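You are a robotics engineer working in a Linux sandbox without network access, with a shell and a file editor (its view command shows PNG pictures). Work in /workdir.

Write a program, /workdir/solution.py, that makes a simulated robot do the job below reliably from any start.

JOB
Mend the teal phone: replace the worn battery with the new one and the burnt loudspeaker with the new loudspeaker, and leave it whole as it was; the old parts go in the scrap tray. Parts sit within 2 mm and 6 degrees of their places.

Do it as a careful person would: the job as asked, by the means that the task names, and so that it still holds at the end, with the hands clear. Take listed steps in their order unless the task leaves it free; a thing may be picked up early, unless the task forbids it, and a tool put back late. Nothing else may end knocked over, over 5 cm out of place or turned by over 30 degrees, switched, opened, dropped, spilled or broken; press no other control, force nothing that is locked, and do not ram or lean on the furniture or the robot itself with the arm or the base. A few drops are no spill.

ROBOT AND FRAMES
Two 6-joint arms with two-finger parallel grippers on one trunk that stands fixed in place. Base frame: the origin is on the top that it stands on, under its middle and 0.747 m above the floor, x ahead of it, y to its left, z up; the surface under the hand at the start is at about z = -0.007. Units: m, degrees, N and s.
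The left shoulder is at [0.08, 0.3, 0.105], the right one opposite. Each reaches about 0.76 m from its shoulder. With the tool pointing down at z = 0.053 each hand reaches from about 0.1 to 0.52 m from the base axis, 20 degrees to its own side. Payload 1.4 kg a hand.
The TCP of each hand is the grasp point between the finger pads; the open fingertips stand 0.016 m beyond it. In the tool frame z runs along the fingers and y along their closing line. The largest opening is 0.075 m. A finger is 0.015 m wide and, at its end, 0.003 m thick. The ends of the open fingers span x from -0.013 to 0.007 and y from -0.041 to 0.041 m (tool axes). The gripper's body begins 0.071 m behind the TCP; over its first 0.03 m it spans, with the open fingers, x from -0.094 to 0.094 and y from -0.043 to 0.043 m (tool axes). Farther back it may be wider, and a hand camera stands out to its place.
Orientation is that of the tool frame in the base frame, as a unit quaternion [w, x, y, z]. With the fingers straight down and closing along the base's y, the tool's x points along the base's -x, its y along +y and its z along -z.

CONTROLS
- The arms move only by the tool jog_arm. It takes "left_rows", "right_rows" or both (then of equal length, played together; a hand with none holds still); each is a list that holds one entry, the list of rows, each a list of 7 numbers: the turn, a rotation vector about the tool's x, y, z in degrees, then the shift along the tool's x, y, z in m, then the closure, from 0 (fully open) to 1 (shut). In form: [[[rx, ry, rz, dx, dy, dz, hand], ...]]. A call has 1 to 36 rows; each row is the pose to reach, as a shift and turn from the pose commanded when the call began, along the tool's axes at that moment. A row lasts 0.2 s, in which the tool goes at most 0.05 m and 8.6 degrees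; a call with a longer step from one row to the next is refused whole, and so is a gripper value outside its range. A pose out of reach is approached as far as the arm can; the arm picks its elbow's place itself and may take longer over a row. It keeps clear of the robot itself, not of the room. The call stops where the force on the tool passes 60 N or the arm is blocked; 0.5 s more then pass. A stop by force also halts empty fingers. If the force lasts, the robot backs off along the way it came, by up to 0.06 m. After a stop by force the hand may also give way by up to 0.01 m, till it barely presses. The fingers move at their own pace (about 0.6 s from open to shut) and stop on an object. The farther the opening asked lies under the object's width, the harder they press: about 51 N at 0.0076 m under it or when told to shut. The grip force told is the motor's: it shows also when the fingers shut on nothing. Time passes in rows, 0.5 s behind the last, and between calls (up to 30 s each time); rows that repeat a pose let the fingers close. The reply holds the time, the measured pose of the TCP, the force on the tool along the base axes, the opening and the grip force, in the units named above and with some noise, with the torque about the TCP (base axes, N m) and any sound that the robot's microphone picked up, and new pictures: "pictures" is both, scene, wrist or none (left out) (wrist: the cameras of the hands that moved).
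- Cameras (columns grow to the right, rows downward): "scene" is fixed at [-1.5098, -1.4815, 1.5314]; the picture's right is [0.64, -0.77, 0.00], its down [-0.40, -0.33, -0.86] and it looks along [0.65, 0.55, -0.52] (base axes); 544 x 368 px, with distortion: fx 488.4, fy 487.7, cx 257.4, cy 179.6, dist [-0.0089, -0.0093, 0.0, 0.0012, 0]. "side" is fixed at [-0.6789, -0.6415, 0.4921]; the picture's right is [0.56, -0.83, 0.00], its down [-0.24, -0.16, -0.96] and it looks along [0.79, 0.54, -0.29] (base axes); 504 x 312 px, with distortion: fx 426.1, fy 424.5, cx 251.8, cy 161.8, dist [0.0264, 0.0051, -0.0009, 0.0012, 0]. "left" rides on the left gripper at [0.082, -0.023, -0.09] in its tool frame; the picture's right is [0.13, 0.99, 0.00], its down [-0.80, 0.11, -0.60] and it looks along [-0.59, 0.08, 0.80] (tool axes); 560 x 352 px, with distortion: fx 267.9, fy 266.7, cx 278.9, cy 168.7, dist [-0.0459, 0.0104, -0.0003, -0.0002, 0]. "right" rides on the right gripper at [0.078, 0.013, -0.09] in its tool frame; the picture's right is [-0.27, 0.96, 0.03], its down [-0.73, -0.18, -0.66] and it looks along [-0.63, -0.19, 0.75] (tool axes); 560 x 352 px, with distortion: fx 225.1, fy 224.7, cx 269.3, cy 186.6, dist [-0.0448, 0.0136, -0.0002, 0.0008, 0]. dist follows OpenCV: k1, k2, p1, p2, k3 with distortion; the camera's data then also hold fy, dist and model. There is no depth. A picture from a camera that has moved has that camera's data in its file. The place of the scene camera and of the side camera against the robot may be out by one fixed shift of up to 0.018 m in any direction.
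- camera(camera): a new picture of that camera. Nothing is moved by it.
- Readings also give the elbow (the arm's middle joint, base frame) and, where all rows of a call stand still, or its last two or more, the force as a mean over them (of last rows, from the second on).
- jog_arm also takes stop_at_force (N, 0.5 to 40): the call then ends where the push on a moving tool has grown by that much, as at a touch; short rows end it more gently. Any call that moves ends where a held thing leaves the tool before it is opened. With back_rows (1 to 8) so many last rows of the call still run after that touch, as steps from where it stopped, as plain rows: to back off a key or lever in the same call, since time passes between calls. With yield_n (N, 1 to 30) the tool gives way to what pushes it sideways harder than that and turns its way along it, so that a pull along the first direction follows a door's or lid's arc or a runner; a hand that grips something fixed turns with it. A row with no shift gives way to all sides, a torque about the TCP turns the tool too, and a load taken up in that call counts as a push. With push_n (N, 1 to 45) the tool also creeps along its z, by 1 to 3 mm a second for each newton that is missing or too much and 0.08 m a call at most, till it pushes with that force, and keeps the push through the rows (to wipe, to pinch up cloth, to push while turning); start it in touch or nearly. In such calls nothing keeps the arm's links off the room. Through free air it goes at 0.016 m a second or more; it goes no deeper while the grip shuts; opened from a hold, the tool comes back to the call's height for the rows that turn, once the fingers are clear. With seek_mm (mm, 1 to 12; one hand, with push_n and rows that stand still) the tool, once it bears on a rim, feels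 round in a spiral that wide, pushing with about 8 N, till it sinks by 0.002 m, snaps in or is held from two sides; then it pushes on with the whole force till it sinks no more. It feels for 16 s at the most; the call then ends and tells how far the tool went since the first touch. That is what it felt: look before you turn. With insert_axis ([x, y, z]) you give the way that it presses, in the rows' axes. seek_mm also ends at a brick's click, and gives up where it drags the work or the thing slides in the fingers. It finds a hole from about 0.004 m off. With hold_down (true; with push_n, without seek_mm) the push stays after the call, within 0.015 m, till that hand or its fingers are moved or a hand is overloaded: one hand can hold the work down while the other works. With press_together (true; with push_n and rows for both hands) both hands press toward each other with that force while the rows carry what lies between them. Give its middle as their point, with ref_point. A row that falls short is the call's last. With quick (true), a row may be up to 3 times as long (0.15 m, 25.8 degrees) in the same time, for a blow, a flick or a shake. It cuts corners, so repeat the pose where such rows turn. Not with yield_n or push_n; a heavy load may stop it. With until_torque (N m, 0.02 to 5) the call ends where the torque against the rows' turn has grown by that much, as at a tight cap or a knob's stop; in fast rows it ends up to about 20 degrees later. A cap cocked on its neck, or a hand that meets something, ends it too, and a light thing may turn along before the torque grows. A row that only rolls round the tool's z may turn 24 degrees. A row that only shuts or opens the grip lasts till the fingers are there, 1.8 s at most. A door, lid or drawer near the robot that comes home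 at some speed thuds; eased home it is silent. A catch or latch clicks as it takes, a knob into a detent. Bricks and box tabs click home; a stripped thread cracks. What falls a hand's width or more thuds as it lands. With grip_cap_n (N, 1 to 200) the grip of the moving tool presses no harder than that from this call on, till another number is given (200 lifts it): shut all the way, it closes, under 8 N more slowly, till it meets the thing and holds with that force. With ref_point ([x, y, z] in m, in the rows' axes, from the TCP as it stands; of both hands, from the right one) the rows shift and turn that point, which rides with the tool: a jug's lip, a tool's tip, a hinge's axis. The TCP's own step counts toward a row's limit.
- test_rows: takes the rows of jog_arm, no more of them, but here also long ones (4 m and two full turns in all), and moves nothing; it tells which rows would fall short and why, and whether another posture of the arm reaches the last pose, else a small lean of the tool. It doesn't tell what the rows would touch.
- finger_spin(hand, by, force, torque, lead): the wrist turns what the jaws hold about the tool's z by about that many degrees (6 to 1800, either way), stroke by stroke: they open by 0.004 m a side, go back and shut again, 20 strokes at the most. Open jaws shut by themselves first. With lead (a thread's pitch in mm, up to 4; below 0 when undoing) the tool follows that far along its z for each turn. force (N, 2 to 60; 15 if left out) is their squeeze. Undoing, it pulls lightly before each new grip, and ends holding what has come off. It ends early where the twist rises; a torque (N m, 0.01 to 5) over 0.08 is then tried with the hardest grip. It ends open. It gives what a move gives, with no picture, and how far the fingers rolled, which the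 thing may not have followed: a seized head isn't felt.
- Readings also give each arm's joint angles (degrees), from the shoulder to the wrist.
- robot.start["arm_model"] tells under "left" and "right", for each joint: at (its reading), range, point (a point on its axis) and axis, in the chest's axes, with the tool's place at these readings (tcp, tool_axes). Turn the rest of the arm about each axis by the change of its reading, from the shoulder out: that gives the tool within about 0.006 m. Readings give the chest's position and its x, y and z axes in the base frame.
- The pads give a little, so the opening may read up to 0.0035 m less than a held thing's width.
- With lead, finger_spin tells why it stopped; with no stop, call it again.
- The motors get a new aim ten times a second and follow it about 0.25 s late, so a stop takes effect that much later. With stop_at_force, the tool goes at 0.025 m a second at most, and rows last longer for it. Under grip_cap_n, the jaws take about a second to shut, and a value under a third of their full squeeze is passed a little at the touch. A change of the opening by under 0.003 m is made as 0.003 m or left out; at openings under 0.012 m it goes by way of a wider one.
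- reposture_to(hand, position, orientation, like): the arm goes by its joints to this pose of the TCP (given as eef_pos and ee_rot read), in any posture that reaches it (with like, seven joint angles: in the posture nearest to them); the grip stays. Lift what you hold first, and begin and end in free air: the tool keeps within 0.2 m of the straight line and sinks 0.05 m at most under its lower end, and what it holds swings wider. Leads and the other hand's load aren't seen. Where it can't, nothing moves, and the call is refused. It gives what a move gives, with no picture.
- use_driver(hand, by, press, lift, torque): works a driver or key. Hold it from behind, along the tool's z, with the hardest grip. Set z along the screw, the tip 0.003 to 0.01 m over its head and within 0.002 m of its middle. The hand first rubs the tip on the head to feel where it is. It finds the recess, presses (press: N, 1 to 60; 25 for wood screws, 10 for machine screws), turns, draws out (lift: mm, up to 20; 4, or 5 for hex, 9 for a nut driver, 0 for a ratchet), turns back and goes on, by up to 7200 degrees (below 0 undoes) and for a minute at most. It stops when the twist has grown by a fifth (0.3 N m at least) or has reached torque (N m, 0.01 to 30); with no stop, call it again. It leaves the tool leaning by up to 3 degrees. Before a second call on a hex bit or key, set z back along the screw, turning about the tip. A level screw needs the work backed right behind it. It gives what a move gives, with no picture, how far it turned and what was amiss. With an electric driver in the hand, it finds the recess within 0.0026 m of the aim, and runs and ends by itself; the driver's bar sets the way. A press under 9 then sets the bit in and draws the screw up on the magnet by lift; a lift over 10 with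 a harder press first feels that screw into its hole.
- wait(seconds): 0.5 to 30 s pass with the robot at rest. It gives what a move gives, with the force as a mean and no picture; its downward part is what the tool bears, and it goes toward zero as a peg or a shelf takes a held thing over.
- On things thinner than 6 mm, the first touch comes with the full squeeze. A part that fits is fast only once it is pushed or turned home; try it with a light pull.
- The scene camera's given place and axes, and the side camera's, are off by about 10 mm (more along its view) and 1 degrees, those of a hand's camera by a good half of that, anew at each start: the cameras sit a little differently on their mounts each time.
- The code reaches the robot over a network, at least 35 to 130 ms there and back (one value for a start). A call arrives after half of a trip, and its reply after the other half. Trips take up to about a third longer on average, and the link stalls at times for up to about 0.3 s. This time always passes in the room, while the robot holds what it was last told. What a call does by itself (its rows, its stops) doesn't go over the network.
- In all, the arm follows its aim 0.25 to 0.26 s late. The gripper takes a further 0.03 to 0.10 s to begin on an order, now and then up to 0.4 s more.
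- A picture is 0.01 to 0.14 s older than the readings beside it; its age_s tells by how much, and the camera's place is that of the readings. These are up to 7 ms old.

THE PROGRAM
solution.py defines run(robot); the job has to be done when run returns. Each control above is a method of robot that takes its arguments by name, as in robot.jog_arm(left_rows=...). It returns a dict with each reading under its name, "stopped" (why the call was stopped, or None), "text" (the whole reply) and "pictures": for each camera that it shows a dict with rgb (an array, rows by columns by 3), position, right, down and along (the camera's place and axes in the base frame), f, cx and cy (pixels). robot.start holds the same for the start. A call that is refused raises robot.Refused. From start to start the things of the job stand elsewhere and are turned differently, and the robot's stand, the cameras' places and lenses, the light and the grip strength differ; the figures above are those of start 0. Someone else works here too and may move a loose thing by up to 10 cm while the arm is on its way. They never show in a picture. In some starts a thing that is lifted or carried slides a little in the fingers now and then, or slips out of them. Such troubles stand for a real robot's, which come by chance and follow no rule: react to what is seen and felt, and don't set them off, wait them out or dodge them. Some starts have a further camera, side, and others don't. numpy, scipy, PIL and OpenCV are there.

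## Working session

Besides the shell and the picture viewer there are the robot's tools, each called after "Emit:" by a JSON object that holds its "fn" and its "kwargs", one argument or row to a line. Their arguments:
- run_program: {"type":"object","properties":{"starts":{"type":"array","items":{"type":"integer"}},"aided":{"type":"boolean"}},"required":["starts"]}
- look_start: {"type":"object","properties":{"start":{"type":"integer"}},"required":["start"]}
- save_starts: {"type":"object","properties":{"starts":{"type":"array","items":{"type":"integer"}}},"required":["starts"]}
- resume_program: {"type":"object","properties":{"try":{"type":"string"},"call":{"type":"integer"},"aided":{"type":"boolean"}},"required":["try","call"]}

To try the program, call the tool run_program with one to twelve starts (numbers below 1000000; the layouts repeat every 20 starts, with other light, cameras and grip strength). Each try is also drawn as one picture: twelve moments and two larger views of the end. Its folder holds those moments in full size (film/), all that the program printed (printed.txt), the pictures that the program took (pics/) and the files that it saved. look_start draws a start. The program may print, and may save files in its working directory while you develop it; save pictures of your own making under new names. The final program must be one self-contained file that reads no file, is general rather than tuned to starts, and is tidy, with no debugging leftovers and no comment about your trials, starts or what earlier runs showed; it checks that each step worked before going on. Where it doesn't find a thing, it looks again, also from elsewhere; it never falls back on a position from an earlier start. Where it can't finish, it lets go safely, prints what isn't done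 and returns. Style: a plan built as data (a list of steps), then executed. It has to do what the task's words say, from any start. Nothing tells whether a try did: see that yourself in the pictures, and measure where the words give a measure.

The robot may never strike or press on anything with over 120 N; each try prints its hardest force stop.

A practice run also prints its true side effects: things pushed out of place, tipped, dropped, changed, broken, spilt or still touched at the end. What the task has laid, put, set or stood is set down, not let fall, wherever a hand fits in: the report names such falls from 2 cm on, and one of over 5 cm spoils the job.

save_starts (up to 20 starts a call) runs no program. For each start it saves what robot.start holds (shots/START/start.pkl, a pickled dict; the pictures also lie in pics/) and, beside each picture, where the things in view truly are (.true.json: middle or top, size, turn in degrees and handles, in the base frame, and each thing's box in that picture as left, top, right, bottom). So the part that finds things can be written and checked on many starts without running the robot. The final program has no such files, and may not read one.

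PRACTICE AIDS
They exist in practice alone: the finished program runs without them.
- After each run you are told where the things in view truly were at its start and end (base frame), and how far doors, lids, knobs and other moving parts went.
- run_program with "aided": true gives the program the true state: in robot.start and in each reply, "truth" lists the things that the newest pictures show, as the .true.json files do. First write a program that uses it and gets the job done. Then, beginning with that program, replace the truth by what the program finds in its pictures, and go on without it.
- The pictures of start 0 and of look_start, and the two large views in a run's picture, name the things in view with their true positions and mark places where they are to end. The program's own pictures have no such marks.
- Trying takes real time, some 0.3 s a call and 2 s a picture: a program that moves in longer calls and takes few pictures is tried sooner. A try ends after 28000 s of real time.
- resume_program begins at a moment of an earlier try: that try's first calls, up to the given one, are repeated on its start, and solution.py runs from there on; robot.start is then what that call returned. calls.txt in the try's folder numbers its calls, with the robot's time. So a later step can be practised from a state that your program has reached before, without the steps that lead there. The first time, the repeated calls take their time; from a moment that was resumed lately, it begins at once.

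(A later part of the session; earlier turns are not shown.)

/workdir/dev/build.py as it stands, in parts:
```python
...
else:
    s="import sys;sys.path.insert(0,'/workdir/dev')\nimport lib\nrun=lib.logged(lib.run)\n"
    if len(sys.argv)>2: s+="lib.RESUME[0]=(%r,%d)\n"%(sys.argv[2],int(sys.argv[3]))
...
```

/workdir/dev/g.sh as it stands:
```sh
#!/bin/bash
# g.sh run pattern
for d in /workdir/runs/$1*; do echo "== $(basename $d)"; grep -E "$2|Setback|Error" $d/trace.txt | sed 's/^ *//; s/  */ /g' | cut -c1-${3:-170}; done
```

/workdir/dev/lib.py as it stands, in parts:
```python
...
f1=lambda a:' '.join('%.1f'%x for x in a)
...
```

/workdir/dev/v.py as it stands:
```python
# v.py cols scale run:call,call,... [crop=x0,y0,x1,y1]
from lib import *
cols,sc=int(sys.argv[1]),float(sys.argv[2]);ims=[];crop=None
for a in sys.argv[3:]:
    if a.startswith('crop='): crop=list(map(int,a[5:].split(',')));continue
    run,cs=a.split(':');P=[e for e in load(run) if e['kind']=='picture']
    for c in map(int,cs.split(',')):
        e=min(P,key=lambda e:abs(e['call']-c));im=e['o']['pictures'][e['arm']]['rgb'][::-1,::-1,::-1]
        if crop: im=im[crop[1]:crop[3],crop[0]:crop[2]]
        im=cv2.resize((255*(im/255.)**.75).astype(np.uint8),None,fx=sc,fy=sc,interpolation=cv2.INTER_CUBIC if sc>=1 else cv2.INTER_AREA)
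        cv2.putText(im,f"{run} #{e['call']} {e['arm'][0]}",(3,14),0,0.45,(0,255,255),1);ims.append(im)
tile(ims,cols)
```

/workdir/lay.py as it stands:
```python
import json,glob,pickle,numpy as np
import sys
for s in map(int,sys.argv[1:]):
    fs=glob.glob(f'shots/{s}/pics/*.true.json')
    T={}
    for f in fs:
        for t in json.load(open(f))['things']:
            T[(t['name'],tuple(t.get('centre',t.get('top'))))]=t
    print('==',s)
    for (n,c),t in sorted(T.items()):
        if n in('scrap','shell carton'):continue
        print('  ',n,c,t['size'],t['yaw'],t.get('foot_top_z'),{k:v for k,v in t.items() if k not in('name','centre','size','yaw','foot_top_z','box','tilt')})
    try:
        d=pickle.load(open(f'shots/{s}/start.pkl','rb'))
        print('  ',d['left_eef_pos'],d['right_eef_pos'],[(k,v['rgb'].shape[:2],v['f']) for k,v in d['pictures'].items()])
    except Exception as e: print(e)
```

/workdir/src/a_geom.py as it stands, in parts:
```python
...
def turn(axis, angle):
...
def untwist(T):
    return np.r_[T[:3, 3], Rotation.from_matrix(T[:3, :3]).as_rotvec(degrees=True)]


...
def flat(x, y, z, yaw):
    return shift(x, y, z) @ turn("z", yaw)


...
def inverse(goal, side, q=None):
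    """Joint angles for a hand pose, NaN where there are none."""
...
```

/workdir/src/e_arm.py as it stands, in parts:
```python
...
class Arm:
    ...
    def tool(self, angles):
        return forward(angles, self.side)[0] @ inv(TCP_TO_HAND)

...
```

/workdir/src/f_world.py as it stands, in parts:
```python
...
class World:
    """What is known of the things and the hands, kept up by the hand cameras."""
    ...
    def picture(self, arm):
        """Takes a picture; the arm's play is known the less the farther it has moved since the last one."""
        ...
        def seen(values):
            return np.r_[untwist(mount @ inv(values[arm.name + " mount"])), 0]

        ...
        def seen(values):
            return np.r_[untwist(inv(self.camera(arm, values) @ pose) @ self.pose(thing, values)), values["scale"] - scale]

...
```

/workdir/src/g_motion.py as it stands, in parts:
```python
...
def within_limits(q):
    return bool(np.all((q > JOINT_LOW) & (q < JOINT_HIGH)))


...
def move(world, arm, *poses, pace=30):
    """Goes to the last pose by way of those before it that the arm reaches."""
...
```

```bash
cd /workdir && dev/g.sh 027 "FELT|RESTS|LEFT|PRESSED|PUSH -.*snap|Not done|mended" | sed -E 's/PUSH (-[0-9]+) .* snap/snap at \1/' | cut -c1-90
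```

```text
== 027_start0
FELT ['phone'] -0.75 -0.26 0.20 0.17 -0.04 -0.14 0.9966288342967564
FELT ['phone'] 1.09 1.90 0.06 -0.20 -0.32 0.05 0.9972815089133319
RESTS -0.49 -0.34 1.28 -0.34 0.34 -0.05 0.6342979428869991
snap at -12
LEFT new battery snap -0.23 -0.06 0.25 -0.05 -0.03 -0.15
FELT ['new speaker'] 1.99 -0.21 -0.07 -0.15 -0.57 -0.12 0.9964983270913496
RESTS 0.23 -0.01 1.10 -0.02 -0.34 0.06 0.24241366567790523
snap at -8
LEFT new speaker snap 0.01 -0.19 0.03 0.64 -0.23 0.02
RESTS -0.70 0.08 1.37 -0.24 0.09 0.08 0.7498051716425252
snap at -8
LEFT lower cover snap -0.25 0.03 0.32 -0.07 0.55 0.11
RESTS -0.28 -0.03 1.45 0.32 -0.14 -0.05 0.3134765191738667
snap at -8
LEFT upper cover snap -0.09 -0.01 0.35 0.24 -0.26 0.03
RESTS 0.16 -0.06 1.52 0.09 -0.01 0.06 0.2426255642028171
snap at -16
LEFT shell snap 0.21 -0.04 -0.04 0.04 -0.23 -0.02
The phone is mended.
== 027_start1
FELT ['phone'] 1.01 -1.31 0.83 -0.46 -0.27 -0.01 1.0271853701076226
FELT ['phone'] 2.61 2.07 0.62 0.26 -0.36 -0.06 1.0341473099908693
RESTS -0.44 0.32 1.27 0.13 0.25 0.04 0.5715948364750666
snap at -8
LEFT new battery snap -0.33 -0.05 0.27 -0.35 0.02 -0.11
FELT ['new speaker'] 1.02 0.67 2.90 -1.08 -0.57 0.21 1.0354166148909878
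RESTS -0.19 0.28 1.16 0.01 0.40 0.05 0.35174433894708895
snap at -8
LEFT new speaker snap 0.01 -0.23 -0.07 0.79 0.18 0.32
RESTS -0.73 -0.40 1.50 0.18 0.15 -0.17 0.9235788741688723
RESTS -0.76 -0.24 1.43 0.11 0.01 0.02 0.809966019734426
snap at -12
LEFT lower cover snap -0.99 0.35 1.78 0.65 1.45 0.10
RESTS -0.31 -0.35 1.45 -0.07 0.13 -0.05 0.4922938384334572
snap at -12
LEFT upper cover snap -0.13 -0.10 0.25 0.03 -0.09 0.13
RESTS -0.43 0.26 1.59 0.41 -0.23 -0.04 0.5601428267606944
snap at -12
LEFT shell snap 0.02 0.08 0.20 -0.27 0.11 -0.03
The phone is mended.
== 027_start13
FELT ['phone'] 0.75 0.69 -2.82 -0.14 -0.57 0.11 0.9775825954878625
FELT ['new battery'] 2.57 -1.77 0.62 -0.28 -1.08 -0.19 0.9563354652352306
RESTS -0.16 0.01 1.47 0.06 -0.20 -0.08 0.21533183152717317
snap at -28
LEFT new battery snap -0.39 -0.01 0.31 -0.24 -0.16 -0.17
FELT ['new speaker'] -1.13 1.47 -1.66 0.59 0.62 0.24 0.957200350243487
FELT ['new speaker'] -0.36 -1.01 -2.12 -0.05 0.15 -0.07 0.9570031224028714
RESTS -0.24 -0.34 1.11 0.09 0.05 0.01 0.42032775619386936
snap at -8
LEFT new speaker snap -0.03 -0.37 0.13 -0.40 -0.07 0.07
RESTS -0.19 0.13 1.61 -0.30 -0.66 0.16 0.311230888786279
snap at -20
LEFT lower cover snap 0.42 -0.09 -0.87 -0.69 -0.67 -0.04
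RESTS -0.10 0.04 1.52 0.46 0.15 -0.03 0.12655522986009576
snap at -32
LEFT upper cover snap 0.26 -0.28 -0.28 0.26 0.55 0.30
RESTS -0.01 0.02 1.31 0.32 0.13 -0.09 0.1314640266729835
snap at -8
LEFT shell snap 0.10 -0.01 -0.07 -0.52 -0.98 0.10
The phone is mended.
== 027_start3
FELT ['phone'] 1.07 -1.40 -0.27 -0.09 -0.25 0.08 0.9811039681170802
FELT ['phone'] 0.55 1.44 -0.15 0.26 0.05 0.10 0.9794047549657265
Setback: the new battery is out of reach
Setback: the new battery is out of reach
Setback: the new battery is out of reach
Setback: the new battery is out of reach
Setback: the new battery is out of reach
Setback: the new battery is out of reach
Setback: the new battery is out of reach
Not done: install new battery
Not done: install new speaker
Not done: install lower cover
Not done: install upper cover
Not done: install shell
Not done: check phone
```

View /workdir/runs/027_start3/film.png

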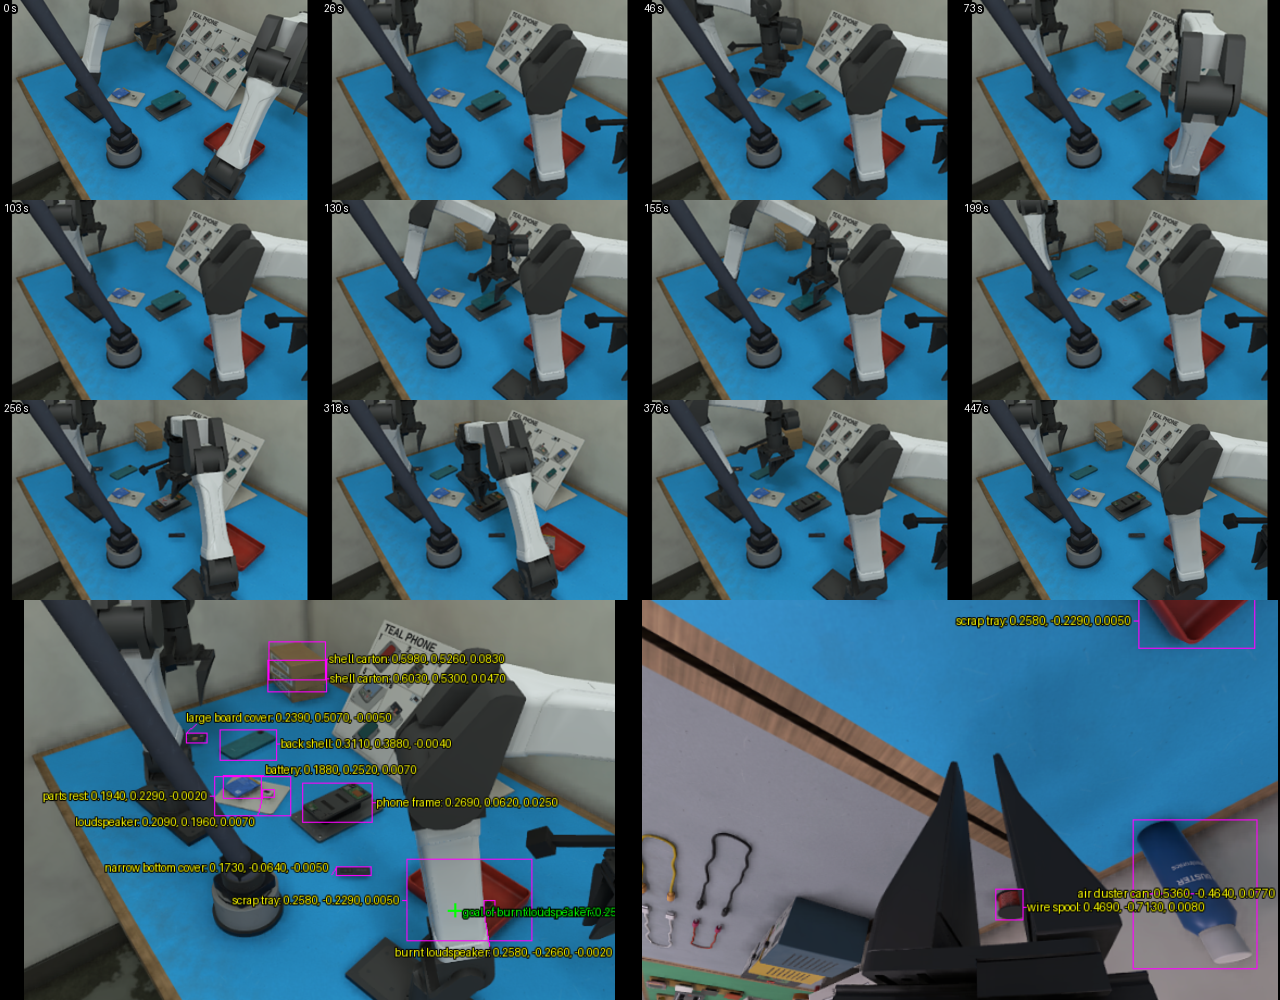

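```bash
cd /workdir && grep -B22 "LEFT lower" runs/027_start1/trace.txt | sed 's/  */ /g' | cut -c1-130; python3 lay.py $(seq 0 9) $(seq 11 19) 30 | cut -c1-200
```

```text
 ALIGN 0.12 -0.02 -0.25 -0.13 -0.13 -0.11
 BEFORE -0.13 0.03 3.25 0.14 0.12 0.11
 #373 play r n9 t574 p 306.9 -36.3 39.3 | dq 0.1 -0.1 -0.2 0.5 -0.1 0.1 | F 1.3 1.5 4.3 | gap 57.4 
 PUSH -1 -0.26 0.03 -2.25 0.03 -0.03 -0.05 
 #374 play r n9 t576 p 307.3 -36.6 38.8 | dq 0.1 -0.8 -0.6 1.1 -0.6 0.1 | F 3.6 0.8 5.7 | gap 57.4 
 PUSH -4 0.14 -0.29 -2.74 -0.05 -0.13 -0.06 
 #375 picture right
 fit phone -0.09 -0.10 -0.08 -0.01 -0.00 -0.03 0.05 score 0.74 share 0.69
 fit lower cover -0.11 0.00 -0.01 0.05 -0.16 -0.07 0.16 score 0.59 share 0.86
 TOUCH -0.68 -0.24 1.32 0.11 -0.01 0.02
 RESTS -0.76 -0.24 1.43 0.11 0.01 0.02 0.809966019734426
 #376 play r n9 t579 p 307.4 -36.5 38.1 | dq 0.1 -1.8 -1.7 2.5 -1.3 0.0 | F 0.5 1.9 9.9 | gap 57.4 
 PUSH -8 0.10 0.08 -0.71 -0.05 -0.05 0.02 
 #377 play r n9 t581 p 308.0 -36.3 36.7 | dq 0.1 -2.7 -2.1 3.1 -2.0 0.1 | F 0.7 2.4 12.7 | gap 57.4 {'heard': 'snap'}
 PUSH -12 0.67 0.35 -2.07 -0.01 -0.20 -0.04 snap
 #378 play r n3 t582 p 307.3 -36.2 38.1 | dq -0.0 0.2 0.1 0.2 -0.3 -0.1 | F 0.7 0.1 3.9 | gap 57.4 
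 #379 play r n3 t584 p 306.6 -35.9 38.3 | dq 0.1 0.1 0.1 0.3 -0.3 -0.1 | F -0.6 0.9 -0.5 | gap 67.5 
 #380 play r n7 t586 p 307.2 -35.0 56.0 | dq -0.0 0.6 0.2 -0.4 0.1 -0.0 | F 1.2 -0.1 -0.4 | gap 67.5 
 #381 picture right
 fit phone -0.43 0.38 -0.10 -0.02 -0.00 0.09 0.01 score 0.78 share 0.74
 fit lower cover -0.66 -0.03 1.94 0.34 1.60 0.11 1.58 score 0.58 share 1.00
 fit lower cover -1.25 0.03 2.97 0.38 1.93 0.17 0.97 score 0.58 share 1.00
 LEFT lower cover snap -0.99 0.35 1.78 0.65 1.45 0.10
== 0
   air duster can (0.584, -0.496, 0.083) [0.056, 0.056, 0.181] -68.0 [-0.007, 0.174] {}
   back shell (0.35, 0.038, 0.029) [0.062, 0.131, 0.008] -100.0 [0.025, 0.034] {}
   battery (0.287, 0.245, 0.007) [0.05, 0.063, 0.004] 127.0 [0.005, 0.009] {}
   leaflet (0.602, -0.088, 0.116) [0.388, 0.178, 0.245] -100.0 [-0.007, 0.238] {}
   parts rest (0.295, 0.216, -0.001) [0.13, 0.1, 0.012] -71.0 [-0.007, 0.005] {}
   phone frame (0.35, 0.038, 0.026) [0.062, 0.131, 0.005] -100.0 [0.024, 0.028] {}
   scrap tray (0.313, -0.282, 0.006) [0.151, 0.118, 0.027] -97.0 [-0.007, 0.02] {}
   [0.3996, 0.2922, 0.1176] [0.4001, -0.2923, 0.122] [('scene', (368, 544), 488.4), ('right', (352, 560), 225.1), ('left', (352, 560), 267.9), ('side', (312, 504), 426.1)]
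== 1
   air duster can (0.653, -0.549, 0.085) [0.051, 0.051, 0.173] -44.0 [-0.002, 0.171] {}
   back shell (0.359, -0.029, 0.036) [0.064, 0.136, 0.009] -87.0 [0.032, 0.04] {}
   battery (0.454, 0.221, 0.013) [0.052, 0.066, 0.004] -79.0 [0.011, 0.015] {}
   leaflet (0.584, -0.111, 0.125) [0.401, 0.184, 0.253] -90.0 [-0.002, 0.252] {}
   loudspeaker (0.461, 0.158, 0.013) [0.022, 0.014, 0.004] -87.0 [0.011, 0.015] {}
   parts rest (0.455, 0.193, 0.005) [0.134, 0.094, 0.013] -82.0 [-0.002, 0.011] {}
   phone frame (0.359, -0.029, 0.033) [0.064, 0.136, 0.005] -87.0 [0.03, 0.035] {}
   scrap tray (0.387, -0.347, 0.01) [0.16, 0.119, 0.024] -80.0 [-0.002, 0.022] {}
   [0.3997, 0.2925, 0.1095] [0.4005, -0.2922, 0.1218] [('scene', (368, 544), 498.2), ('right', (352, 560), 232.1), ('left', (352, 560), 245.7), ('side', (312, 504), 421.9)]
== 2
   air duster can (0.725, -0.353, 0.088) [0.05, 0.05, 0.192] -66.0 [-0.008, 0.184] {}
   back shell (0.337, 0.072, 0.029) [0.062, 0.132, 0.008] -77.0 [0.024, 0.033] {}
   battery (0.295, 0.229, 0.007) [0.05, 0.064, 0.004] -76.0 [0.005, 0.009] {}
   leaflet (0.515, 0.185, 0.131) [0.44, 0.202, 0.278] -78.0 [-0.008, 0.269] {}
   loudspeaker (0.298, 0.168, 0.007) [0.021, 0.014, 0.004] -78.0 [0.005, 0.009] {}
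   parts rest (0.296, 0.204, -0.002) [0.13, 0.094, 0.013] -77.0 [-0.008, 0.005] {}
   phone frame (0.337, 0.072, 0.025) [0.062, 0.132, 0.005] -77.0 [0.023, 0.028] {}
   scrap tray (0.414, -0.232, 0.003) [0.158, 0.122, 0.023] -60.0 [-0.008, 0.015] {}
   [0.3886, 0.2199, 0.1394] [0.4009, -0.2925, 0.1218] [('scene', (368, 544), 469.3), ('right', (352, 560), 242.8), ('left', (352, 560), 206.0), ('side', (312, 504), 426.1)]
== 3
   air duster can (0.536, -0.464, 0.077) [0.055, 0.055, 0.169] -148.0 [-0.008, 0.162] {}
   back shell (0.269, 0.062, 0.028) [0.061, 0.129, 0.008] -98.0 [0.024, 0.032] {}
   battery (0.188, 0.252, 0.007) [0.049, 0.062, 0.004] -91.0 [0.004, 0.009] {}
   leaflet (0.527, 0.066, 0.118) [0.399, 0.183, 0.252] -103.0 [-0.008, 0.244] {}
   loudspeaker (0.209, 0.196, 0.007) [0.021, 0.013, 0.004] -67.0 [0.004, 0.009] {}
   parts rest (0.194, 0.229, -0.002) [0.133, 0.096, 0.012] -65.0 [-0.008, 0.004] {}
   phone frame (0.269, 0.062, 0.025) [0.061, 0.129, 0.005] -98.0 [0.023, 0.027] {}
   scrap tray (0.258, -0.229, 0.005) [0.151, 0.126, 0.025] -95.0 [-0.008, 0.017] {}
   wire spool (0.469, -0.713, 0.008) [0.055, 0.055, 0.032] 82.0 [-0.008, 0.024] {}
   [0.3988, 0.2915, 0.1161] [0.3992, -0.2935, 0.1225] [('scene', (368, 544), 464.9), ('right', (352, 560), 248.3), ('left', (352, 560), 264.1), ('side', (312, 504), 412.4)]
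== 4
   [0.3883, 0.2199, 0.124] [0.3987, -0.2915, 0.1222] [('scene', (368, 544), 406.5), ('right', (352, 560), 246.3), ('left', (352, 560), 232.1), ('side', (312, 504), 417.7)]
== 5
   air duster can (0.613, -0.421, 0.078) [0.054, 0.054, 0.175] -75.0 [-0.009, 0.166] {}
   back shell (0.345, 0.073, 0.028) [0.064, 0.135, 0.009] -91.0 [0.024, 0.033] {}
   battery (0.342, 0.241, 0.005) [0.052, 0.066, 0.004] -137.0 [0.003, 0.007] {}
   leaflet (0.598, 0.115, 0.116) [0.398, 0.183, 0.252] -88.0 [-0.009, 0.242] {}
   loudspeaker (0.303, 0.191, 0.005) [0.022, 0.014, 0.004] -124.0 [0.003, 0.007] {}
   parts rest (0.325, 0.22, -0.003) [0.135, 0.098, 0.012] -124.0 [-0.009, 0.003] {}
   phone frame (0.345, 0.073, 0.025) [0.064, 0.135, 0.005] -91.0 [0.023, 0.027] {}
   scrap tray (0.36, -0.248, 0.003) [0.16, 0.123, 0.025] -94.0 [-0.009, 0.016] {}
   [0.3971, 0.2917, 0.115] [0.3995, -0.2929, 0.122] [('scene', (368, 544), 478.7), ('right', (352, 560), 224.7), ('left', (352, 560), 258.5), ('side', (312, 504), 437.4)]
== 6
   air duster can (0.511, -0.671, 0.087) [0.054, 0.054, 0.184] -138.0 [-0.005, 0.179] {}
   back shell (0.266, -0.076, 0.031) [0.061, 0.129, 0.008] -98.0 [0.027, 0.035] {}
   battery (0.343, 0.081, 0.009) [0.049, 0.063, 0.004] 80.0 [0.007, 0.011] {}
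   leaflet (0.516, 0.006, 0.134) [0.439, 0.202, 0.278] -98.0 [-0.005, 0.273] {}
   loudspeaker (0.329, 0.016, 0.009) [0.021, 0.013, 0.004] 70.0 [0.007, 0.011] {}
   parts rest (0.34, 0.053, 0.001) [0.139, 0.095, 0.012] -103.0 [-0.005, 0.007] {}
   phone frame (0.266, -0.076, 0.028) [0.061, 0.129, 0.005] -98.0 [0.026, 0.03] {}
   scrap tray (0.231, -0.387, 0.007) [0.173, 0.12, 0.023] -87.0 [-0.005, 0.018] {}
   [0.3991, 0.2918, 0.1251] [0.3984, -0.2933, 0.1221] [('scene', (368, 544), 488.4), ('right', (352, 560), 255.1), ('left', (352, 560), 256.8), ('side', (312, 504), 430.4)]
== 7
   air duster can (0.755, -0.331, 0.084) [0.051, 0.051, 0.168] -87.0 [0.0, 0.168] {}
   back shell (0.354, 0.109, 0.035) [0.059, 0.126, 0.008] -81.0 [0.031, 0.039] {}
   battery (0.269, 0.351, 0.014) [0.048, 0.061, 0.004] 121.0 [0.012, 0.016] {}
   leaflet (0.62, 0.208, 0.142) [0.452, 0.207, 0.285] -83.0 [0.0, 0.285] {}
   loudspeaker (0.279, 0.289, 0.014) [0.02, 0.013, 0.004] 79.0 [0.012, 0.016] {}
   parts rest (0.271, 0.322, 0.006) [0.138, 0.092, 0.012] -75.0 [0.0, 0.012] {}
   phone frame (0.354, 0.109, 0.032) [0.059, 0.126, 0.004] -81.0 [0.03, 0.034] {}
   scrap tray (0.411, -0.192, 0.012) [0.173, 0.127, 0.024] -85.0 [0.0, 0.024] {}
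   [0.3991, 0.2912, 0.1134] [0.3981, -0.2932, 0.1259] [('scene', (368, 544), 419.9), ('right', (352, 560), 206.2), ('left', (352, 560), 272.6), ('side', (312, 504), 434.7)]
== 8
   air duster can (0.641, -0.308, 0.085) [0.052, 0.052, 0.187] -104.0 [-0.008, 0.179] {}
   back shell (0.264, 0.128, 0.03) [0.064, 0.135, 0.009] -79.0 [0.026, 0.034] {}
   battery (0.206, 0.385, 0.007) [0.052, 0.066, 0.004] -49.0 [0.005, 0.009] {}
   leaflet (0.507, 0.058, 0.126) [0.425, 0.195, 0.268] -86.0 [-0.008, 0.26] {}
   loudspeaker (0.259, 0.343, 0.007) [0.022, 0.014, 0.004] -50.0 [0.005, 0.009] {}
   parts rest (0.23, 0.369, -0.002) [0.139, 0.098, 0.013] -45.0 [-0.008, 0.005] {}
   phone frame (0.264, 0.128, 0.026) [0.064, 0.135, 0.005] -79.0 [0.024, 0.029] {}
   scrap tray (0.342, -0.162, 0.005) [0.167, 0.129, 0.027] -79.0 [-0.008, 0.019] {}
   [0.3986, 0.2918, 0.1226] [0.4005, -0.2942, 0.1226] [('scene', (368, 544), 478.7), ('right', (352, 560), 259.8), ('left', (352, 560), 233.7), ('side', (312, 504), 434.7)]
== 9
   back shell (0.267, -0.133, 0.027) [0.061, 0.13, 0.008] -104.0 [0.023, 0.031] {}
   battery (0.277, 0.048, 0.005) [0.05, 0.063, 0.004] -140.0 [0.003, 0.007] {}
   leaflet (0.503, -0.095, 0.113) [0.389, 0.178, 0.246] -112.0 [-0.009, 0.236] {}
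   loudspeaker (0.227, 0.014, 0.005) [0.021, 0.013, 0.004] -143.0 [0.003, 0.007] {}
   parts rest (0.257, 0.035, -0.003) [0.131, 0.094, 0.012] -138.0 [-0.009, 0.003] {}
   phone frame (0.267, -0.133, 0.024) [0.061, 0.13, 0.005] -104.0 [0.021, 0.026] {}
   scrap tray (0.204, -0.437, 0.003) [0.173, 0.118, 0.024] -111.0 [-0.009, 0.015] {}
   [0.3995, 0.2915, 0.1181] [0.3077, -0.2931, 0.124] [('scene', (368, 544), 488.4), ('right', (352, 560), 258.7), ('left', (352, 560), 213.6), ('side', (312, 504), 426.1)]
== 11
   air duster can (0.549, -0.435, 0.075) [0.049, 0.049, 0.167] -118.0 [-0.009, 0.158] {}
   back shell (0.316, 0.067, 0.027) [0.061, 0.129, 0.008] -99.0 [0.023, 0.031] {}
   battery (0.338, 0.347, 0.005) [0.049, 0.062, 0.004] -129.0 [0.003, 0.007] {}
   leaflet (0.546, 0.137, 0.125) [0.423, 0.194, 0.267] -98.0 [-0.009, 0.258] {}
   loudspeaker (0.323, 0.287, 0.005) [0.021, 0.013, 0.004] 77.0 [0.003, 0.007] {}
   parts rest (0.329, 0.322, -0.003) [0.132, 0.099, 0.012] -104.0 [-0.009, 0.003] {}
   phone frame (0.316, 0.067, 0.024) [0.061, 0.129, 0.005] -99.0 [0.021, 0.026] {}
   scrap tray (0.295, -0.242, 0.004) [0.168, 0.115, 0.027] -92.0 [-0.009, 0.017] {}
   wire spool (0.506, -0.71, 0.006) [0.052, 0.052, 0.029] -99.0 [-0.009, 0.02] {}
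   [0.3982, 0.2921, 0.1144] [0.3983, -0.2925, 0.1217] [('scene', (368, 544), 441.0), ('right', (352, 560), 229.2), ('left', (352, 560), 261.3), ('side', (312, 504), 434.7)]
== 12
   air duster can (0.766, -0.266, 0.087) [0.05, 0.05, 0.185] -128.0 [-0.005, 0.18] {}
   back shell (0.334, 0.112, 0.03) [0.059, 0.126, 0.008] -75.0 [0.026, 0.034] {}
   battery (0.274, 0.35, 0.009) [0.048, 0.061, 0.004] -88.0 [0.007, 0.011] {}
   leaflet (0.547, 0.186, 0.125) [0.412, 0.189, 0.26] -69.0 [-0.005, 0.255] {}
   loudspeaker (0.279, 0.293, 0.009) [0.02, 0.013, 0.004] 105.0 [0.007, 0.011] {}
   parts rest (0.278, 0.328, 0.001) [0.131, 0.095, 0.012] -83.0 [-0.005, 0.007] {}
   phone frame (0.334, 0.112, 0.027) [0.059, 0.126, 0.004] -75.0 [0.025, 0.029] {}
   scrap tray (0.444, -0.164, 0.008) [0.153, 0.113, 0.027] -90.0 [-0.005, 0.022] {}
   [0.3908, 0.2187, 0.1246] [0.4006, -0.2924, 0.1216] [('scene', (368, 544), 474.0), ('right', (352, 560), 240.5), ('left', (352, 560), 206.8), ('side', (312, 504), 434.7)]
== 13
   air duster can (0.586, -0.589, 0.082) [0.05, 0.05, 0.171] -44.0 [-0.004, 0.167] {}
   back shell (0.343, -0.093, 0.031) [0.059, 0.126, 0.008] -94.0 [0.027, 0.035] {}
   battery (0.333, 0.131, 0.011) [0.048, 0.061, 0.004] -74.0 [0.009, 0.013] {}
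   leaflet (0.547, -0.023, 0.126) [0.411, 0.188, 0.259] -95.0 [-0.004, 0.255] {}
   loudspeaker (0.338, 0.073, 0.011) [0.02, 0.013, 0.004] 106.0 [0.009, 0.013] {}
   parts rest (0.337, 0.108, 0.002) [0.131, 0.098, 0.013] -79.0 [-0.004, 0.009] {}
   phone frame (0.343, -0.093, 0.028) [0.059, 0.126, 0.004] -94.0 [0.026, 0.03] {}
   scrap tray (0.324, -0.414, 0.009) [0.164, 0.119, 0.026] -95.0 [-0.004, 0.022] {}
   [0.3992, 0.293, 0.1154] [0.3991, -0.2922, 0.1221] [('scene', (368, 544), 480.2), ('right', (352, 560), 218.8), ('left', (352, 560), 258.9), ('side', (312, 504), 417.7)]
== 14
   air duster can (0.608, -0.508, 0.083) [0.054, 0.054, 0.185] -100.0 [-0.009, 0.176] {}
   back shell (0.291, 0.038, 0.027) [0.06, 0.128, 0.008] -93.0 [0.023, 0.031] {}
   battery (0.303, 0.268, 0.006) [0.049, 0.062, 0.004] 121.0 [0.004, 0.008] {}
   leaflet (0.53, 0.15, 0.122) [0.415, 0.19, 0.262] -87.0 [-0.009, 0.253] {}
   loudspeaker (0.341, 0.215, 0.006) [0.021, 0.013, 0.004] 132.0 [0.004, 0.008] {}
   parts rest (0.321, 0.248, -0.002) [0.139, 0.094, 0.013] -55.0 [-0.009, 0.004] {}
   phone frame (0.291, 0.038, 0.023) [0.06, 0.128, 0.005] -93.0 [0.021, 0.026] {}
   scrap tray (0.298, -0.278, 0.003) [0.169, 0.113, 0.023] -86.0 [-0.009, 0.014] {}
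   [0.398, 0.2923, 0.1156] [0.3992, -0.2932, 0.1216] [('scene', (368, 544), 488.4), ('right', (352, 560), 241.7), ('left', (352, 560), 216.2), ('side', (312, 504), 421.9)]
== 15
   air duster can (0.741, -0.444, 0.084) [0.054, 0.054, 0.173] -32.0 [-0.002, 0.171] {}
   back shell (0.352, 0.058, 0.035) [0.063, 0.134, 0.009] -84.0 [0.031, 0.04] {}
   battery (0.263, 0.319, 0.013) [0.051, 0.065, 0.004] -91.0 [0.011, 0.015] {}
   leaflet (0.571, 0.107, 0.124) [0.4, 0.183, 0.253] -79.0 [-0.002, 0.25] {}
   parts rest (0.256, 0.292, 0.004) [0.135, 0.098, 0.013] -96.0 [-0.002, 0.011] {}
   phone frame (0.352, 0.058, 0.032) [0.063, 0.134, 0.005] -84.0 [0.029, 0.034] {}
   scrap tray (0.409, -0.266, 0.011) [0.165, 0.126, 0.026] -94.0 [-0.002, 0.023] {}
   [0.3996, 0.2918, 0.1154] [0.4, -0.2924, 0.1222] [('scene', (368, 544), 474.0), ('right', (352, 560), 246.1), ('left', (352, 560), 222.9), ('side', (312, 504), 417.7)]
== 16
   air duster can (0.701, -0.33, 0.086) [0.05, 0.05, 0.191] -50.0 [-0.01, 0.181] {}
   back shell (0.304, 0.064, 0.025) [0.059, 0.126, 0.008] -79.0 [0.021, 0.029] {}
   battery (0.247, 0.299, 0.004) [0.048, 0.061, 0.004] 91.0 [0.002, 0.006] {}
   leaflet (0.529, 0.19, 0.126) [0.43, 0.197, 0.272] -83.0 [-0.01, 0.262] {}
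   loudspeaker (0.242, 0.229, 0.004) [0.02, 0.013, 0.004] -107.0 [0.002, 0.006] {}
   parts rest (0.244, 0.266, -0.004) [0.138, 0.093, 0.012] -92.0 [-0.01, 0.002] {}
   phone frame (0.304, 0.064, 0.022) [0.059, 0.126, 0.004] -79.0 [0.02, 0.024] {}
   scrap tray (0.399, -0.211, 0.002) [0.164, 0.121, 0.023] -98.0 [-0.01, 0.013] {}
   [0.3977, 0.2925, 0.1152] [0.3988, -0.2923, 0.1221] [('scene', (368, 544), 508.2), ('right', (352, 560), 216.3), ('left', (352, 560), 244.6), ('side', (312, 504), 413.6)]
== 17
   air duster can (0.729, -0.355, 0.093) [0.056, 0.056, 0.192] -83.0 [-0.003, 0.189] {}
   back shell (0.355, 0.031, 0.034) [0.063, 0.135, 0.009] -76.0 [0.03, 0.038] {}
   battery (0.196, 0.123, 0.012) [0.052, 0.065, 0.004] 102.0 [0.009, 0.014] {}
   leaflet (0.592, 0.158, 0.131) [0.427, 0.196, 0.27] -80.0 [-0.003, 0.266] {}
   loudspeaker (0.2, 0.056, 0.012) [0.022, 0.014, 0.004] 86.0 [0.009, 0.014] {}
   parts rest (0.198, 0.092, 0.003) [0.139, 0.093, 0.013] -82.0 [-0.003, 0.009] {}
   phone frame (0.355, 0.031, 0.031) [0.063, 0.135, 0.005] -76.0 [0.028, 0.033] {}
   scrap tray (0.468, -0.242, 0.008) [0.163, 0.116, 0.024] -61.0 [-0.003, 0.02] {}
   [0.3981, 0.2918, 0.1165] [0.4001, -0.2921, 0.1229] [('scene', (368, 544), 498.2), ('right', (352, 560), 242.3), ('left', (352, 560), 207.2), ('side', (312, 504), 434.7)]
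== 18
   air duster can (0.63, -0.418, 0.085) [0.056, 0.056, 0.19] -104.0 [-0.01, 0.18] {}
   back shell (0.339, 0.04, 0.027) [0.062, 0.132, 0.008] -85.0 [0.023, 0.031] {}
   battery (0.321, 0.209, 0.005) [0.05, 0.064, 0.004] -33.0 [0.003, 0.007] {}
   leaflet (0.547, 0.176, 0.12) [0.412, 0.189, 0.26] -84.0 [-0.01, 0.251] {}
   loudspeaker (0.361, 0.154, 0.005) [0.021, 0.014, 0.004] -52.0 [0.003, 0.007] {}
   parts rest (0.338, 0.184, -0.004) [0.136, 0.096, 0.013] -45.0 [-0.01, 0.003] {}
   phone frame (0.339, 0.04, 0.024) [0.062, 0.132, 0.005] -85.0 [0.021, 0.026] {}
   scrap tray (0.37, -0.237, 0.002) [0.17, 0.12, 0.023] -68.0 [-0.01, 0.013] {}
   [0.3996, 0.292, 0.1162] [0.3985, -0.2927, 0.122] [('scene', (368, 544), 428.1), ('right', (352, 560), 217.2), ('left', (352, 560), 226.7), ('side', (312, 504), 430.4)]
== 19
   air duster can (0.745, -0.479, 0.078) [0.054, 0.054, 0.171] -116.0 [-0.007, 0.164] {}
   back shell (0.35, 0.015, 0.03) [0.062, 0.132, 0.008] -81.0 [0.026, 0.034] {}
   battery (0.182, 0.124, 0.007) [0.05, 0.064, 0.004] -88.0 [0.005, 0.009] {}
   leaflet (0.577, 0.12, 0.122) [0.41, 0.188, 0.259] -79.0 [-0.007, 0.252] {}
   loudspeaker (0.199, 0.067, 0.007) [0.021, 0.014, 0.004] 96.0 [0.005, 0.009] {}
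   parts rest (0.189, 0.104, -0.001) [0.132, 0.094, 0.012] -79.0 [-0.007, 0.005] {}
   phone frame (0.35, 0.015, 0.026) [0.062, 0.132, 0.005] -81.0 [0.024, 0.029] {}
   scrap tray (0.422, -0.255, 0.005) [0.17, 0.117, 0.025] -83.0 [-0.007, 0.018] {}
   [0.3999, 0.2917, 0.1152] [0.3979, -0.2933, 0.1222] [('scene', (368, 544), 478.7), ('right', (352, 560), 240.3), ('left', (352, 560), 234.6), ('side', (312, 504), 434.7)]
== 30
   air duster can (0.593, -0.508, 0.081) [0.053, 0.053, 0.181] -38.0 [-0.009, 0.172] {}
   back shell (0.288, -0.025, 0.028) [0.063, 0.134, 0.008] -88.0 [0.024, 0.032] {}
   battery (0.227, 0.139, 0.006) [0.051, 0.065, 0.004] 145.0 [0.003, 0.008] {}
   leaflet (0.521, -0.03, 0.127) [0.43, 0.197, 0.272] -96.0 [-0.009, 0.263] {}
   loudspeaker (0.265, 0.089, 0.006) [0.022, 0.014, 0.004] -50.0 [0.003, 0.008] {}
   parts rest (0.243, 0.116, -0.003) [0.13, 0.099, 0.013] -54.0 [-0.009, 0.003] {}
   phone frame (0.288, -0.025, 0.025) [0.063, 0.134, 0.005] -88.0 [0.022, 0.027] {}
   scrap tray (0.336, -0.323, 0.003) [0.172, 0.114, 0.025] -74.0 [-0.009, 0.016] {}
   [0.3993, 0.2916, 0.1173] [0.399, -0.2931, 0.1335] [('scene', (368, 544), 469.3), ('right', (352, 560), 313.5), ('left', (352, 560), 227.2), ('side', (312, 504), 430.4)]
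```

```bash
cd /workdir && cat > solution.py <<'E'
import sys;sys.path.insert(0,'/workdir/dev')
from lib import *
@logged
def run(robot):
    w=World(robot);a=w.arms[0];seen=set()
    for z in (5,55):
      for pitch in (0,-7,-14,-21):
        for yaw in (-60,0,60):
            s=''
            for r in (70,85,100,115,130,145,160):
                P=flat(60,300,z,-20)@flat(r,0,0,yaw)@turn('y',-pitch);q=inverse(P,1)
                st=untwist(inv(a.tool(a.aim))@P@inv(TCP_TO_HAND))
                o=robot.test_rows(left_rows=[[np.r_[st[3:],st[:3]/1000,0].tolist()]])
                t=o['text'];k=''.join(c for c in t if not c.isdigit())
                if k not in seen and len(seen)<5: seen.add(k);print('TXT',r,t[:300].replace('\n',' | '))
                s+=' %d:%s%s'%(r,'S' if 'itself' in t or 'own' in t else 'x' if 'short' in t else 'ok','' if within_limits(q) else '!')
            print('RES',z,pitch,yaw,s,f1(inverse(flat(60,300,z,-20)@flat(130,0,0,yaw)@turn('y',-pitch),1)))
    move(w,a,flat(400,110,150,-25)@turn('y',-35));w.picture(a)
    move(w,a,flat(440,70,200,-15)@turn('y',-45));w.picture(a)
E
```

```text
(no output)
```

Emit:
{"fn": "run_program", "kwargs": {
  "starts": [3]
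}}

```text
start 3: the program ran to its end; ended at 13 s after 172 calls; force stops 0; side effects: none; picture: runs/028_start3/film.png
truly, at the start (base frame, m): phone frame middle [0.269, 0.062, 0.025], turned -98.0 degrees; battery middle [0.188, 0.252, 0.007], turned -91.0 degrees; loudspeaker middle [0.209, 0.196, 0.007], turned -67.0 degrees; back shell middle [0.269, 0.062, 0.028], turned -98.0 degrees; scrap top [0.258, -0.229, -0.004], turned -95.0 degrees; scrap tray middle [0.258, -0.229, 0.005], turned -95.0 degrees; air duster can middle [0.536, -0.464, 0.077], turned -148.0 degrees; parts rest middle [0.194, 0.229, -0.002], turned -65.0 degrees; leaflet middle [0.527, 0.066, 0.118], turned -103.0 degrees; shell carton middle [0.598, 0.526, 0.083], turned -109.0 degrees; shell carton middle [0.603, 0.53, 0.047], turned -104.0 degrees; shell carton middle [0.607, 0.533, 0.01], turned -111.0 degrees; wire spool middle [0.469, -0.713, 0.008], turned 82.0 degrees
truly, at the end (base frame, m): phone frame middle [0.269, 0.062, 0.025], turned -98.0 degrees; battery middle [0.188, 0.252, 0.007], turned -91.0 degrees; loudspeaker middle [0.209, 0.196, 0.007], turned -67.0 degrees; back shell middle [0.269, 0.062, 0.028], turned -98.0 degrees; scrap top [0.258, -0.229, -0.004], turned -95.0 degrees; leaflet middle [0.527, 0.066, 0.118], turned -103.0 degrees; scrap tray middle [0.258, -0.229, 0.005], turned -95.0 degrees; air duster can middle [0.536, -0.464, 0.077], turned -148.0 degrees; parts rest middle [0.194, 0.229, -0.002], turned -65.0 degrees; wire spool middle [0.469, -0.713, 0.008], turned 82.0 degrees
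```

```bash
cd /workdir && dev/g.sh 028 "TXT|RES" 330; cd dev; python3 v.py 2 1.7 028:2,4
```

```text
== 028_start3
TXT 70 left hand would fall short: row 1 (row 1: the arm would meet the robot's body; short by 0.053 m and 15.0 degrees; no clear posture reaches the last pose from here)
TXT 100 left hand would fall short: row 1 (row 1: the arm would meet the robot's body; short by 0.022 m and 7.0 degrees; no clear posture reaches the last pose from here; it does with the tool turned by [-5.0, 30.0, 0.0] degrees about the base axes)
TXT 130 every row is in reach
RES 5 0 -60 70:x 85:x 100:x 115:x 130:ok 145:ok 160:ok 34.1 -22.2 146.3 55.9 90.0 -45.9
TXT 85 left hand would fall short: row 1 (row 1: the arm would meet the robot's body; short by 0.084 m and 6.0 degrees; no clear posture reaches the last pose from here; it does with the tool turned by [27.0, 13.0, 0.0] degrees about the base axes)
RES 5 0 0 70:x 85:x 100:x 115:x 130:x 145:x 160:x 20.0 -17.6 143.5 54.1 90.0 -0.0
RES 5 0 60 70:x 85:x 100:x 115:x 130:ok 145:ok 160:ok 5.9 -22.2 146.3 55.9 90.0 45.9
RES 5 -7 -60 70:x 85:x 100:x 115:ok 130:ok 145:ok 160:ok 39.3 -15.3 143.7 56.9 94.6 -40.5
TXT 85 left hand would fall short: row 1 (row 1: the arm would meet the robot's body; short by 0.072 m and 6.0 degrees; no clear posture reaches the last pose from here; it does with the tool turned by [27.0, 13.0, -3.0] degrees about the base axes)
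RES 5 -7 0 70:x 85:x 100:x 115:x 130:x 145:x 160:ok 20.0 -9.0 139.0 57.0 90.0 -0.0
RES 5 -7 60 70:x 85:x 100:x 115:ok 130:ok 145:ok 160:ok 0.7 -15.3 143.7 56.9 85.4 40.5
RES 5 -14 -60 70:x 85:x 100:ok 115:ok 130:ok 145:ok 160:ok 43.5 -8.1 140.8 58.6 98.3 -35.7
RES 5 -14 0 70:x 85:x 100:x 115:x 130:x 145:ok 160:ok 20.0 -0.9 134.5 60.4 90.0 -0.0
RES 5 -14 60 70:x 85:x 100:ok 115:ok 130:ok 145:ok 160:ok -3.5 -8.1 140.8 58.6 81.7 35.7
RES 5 -21 -60 70:x 85:x 100:x 115:ok 130:ok 145:ok 160:ok 46.7 -0.6 137.8 60.6 101.3 -31.5
RES 5 -21 0 70:x 85:x 100:x 115:x 130:ok 145:ok 160:ok 20.0 7.0 130.0 64.0 90.0 0.0
RES 5 -21 60 70:x 85:ok 100:ok 115:ok 130:ok 145:ok 160:ok -6.7 -0.6 137.8 60.6 78.7 31.5
RES 55 0 -60 70:x 85:x 100:x 115:ok 130:ok 145:ok 160:ok 34.1 -25.5 136.5 69.0 90.0 -45.9
RES 55 0 0 70:x 85:x 100:x 115:x 130:x 145:ok 160:ok 20.0 -21.1 133.9 67.2 90.0 -0.0
RES 55 0 60 70:x 85:x 100:x 115:ok 130:ok 145:ok 160:ok 5.9 -25.5 136.5 69.0 90.0 45.9
RES 55 -7 -60 70:x 85:x 100:x 115:ok 130:ok 145:ok 160:ok 39.3 -19.4 134.5 70.3 94.6 -40.5
RES 55 -7 0 70:x 85:x 100:x 115:x 130:ok 145:ok 160:ok 20.0 -13.3 130.2 70.0 90.0 -0.0
RES 55 -7 60 70:x 85:x 100:x 115:ok 130:ok 145:ok 160:ok 0.7 -19.4 134.5 70.3 85.4 40.5
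RES 55 -14 -60 70:x 85:x 100:x 115:ok 130:ok 145:ok 160:ok 43.5 -13.0 132.4 71.9 98.3 -35.7
RES 55 -14 0 70:x 85:x 100:x 115:ok 130:ok 145:ok 160:ok 20.0 -5.7 126.6 73.1 90.0 -0.0
RES 55 -14 60 70:x 85:x 100:x 115:ok 130:ok 145:ok 160:ok -3.5 -13.0 132.4 71.9 81.7 35.7
RES 55 -21 -60 70:x 85:x 100:ok 115:ok 130:ok 145:ok 160:ok 46.7 -6.3 130.3 73.8 101.3 -31.5
RES 55 -21 0 70:x 85:x 100:ok 115:ok 130:ok 145:ok 160:ok 20.0 1.6 123.1 76.3 90.0 0.0
RES 55 -21 60 70:x 85:x 100:ok 115:ok 130:ok 145:ok 160:ok -6.7 -6.3 130.3 73.8 78.7 31.5
```

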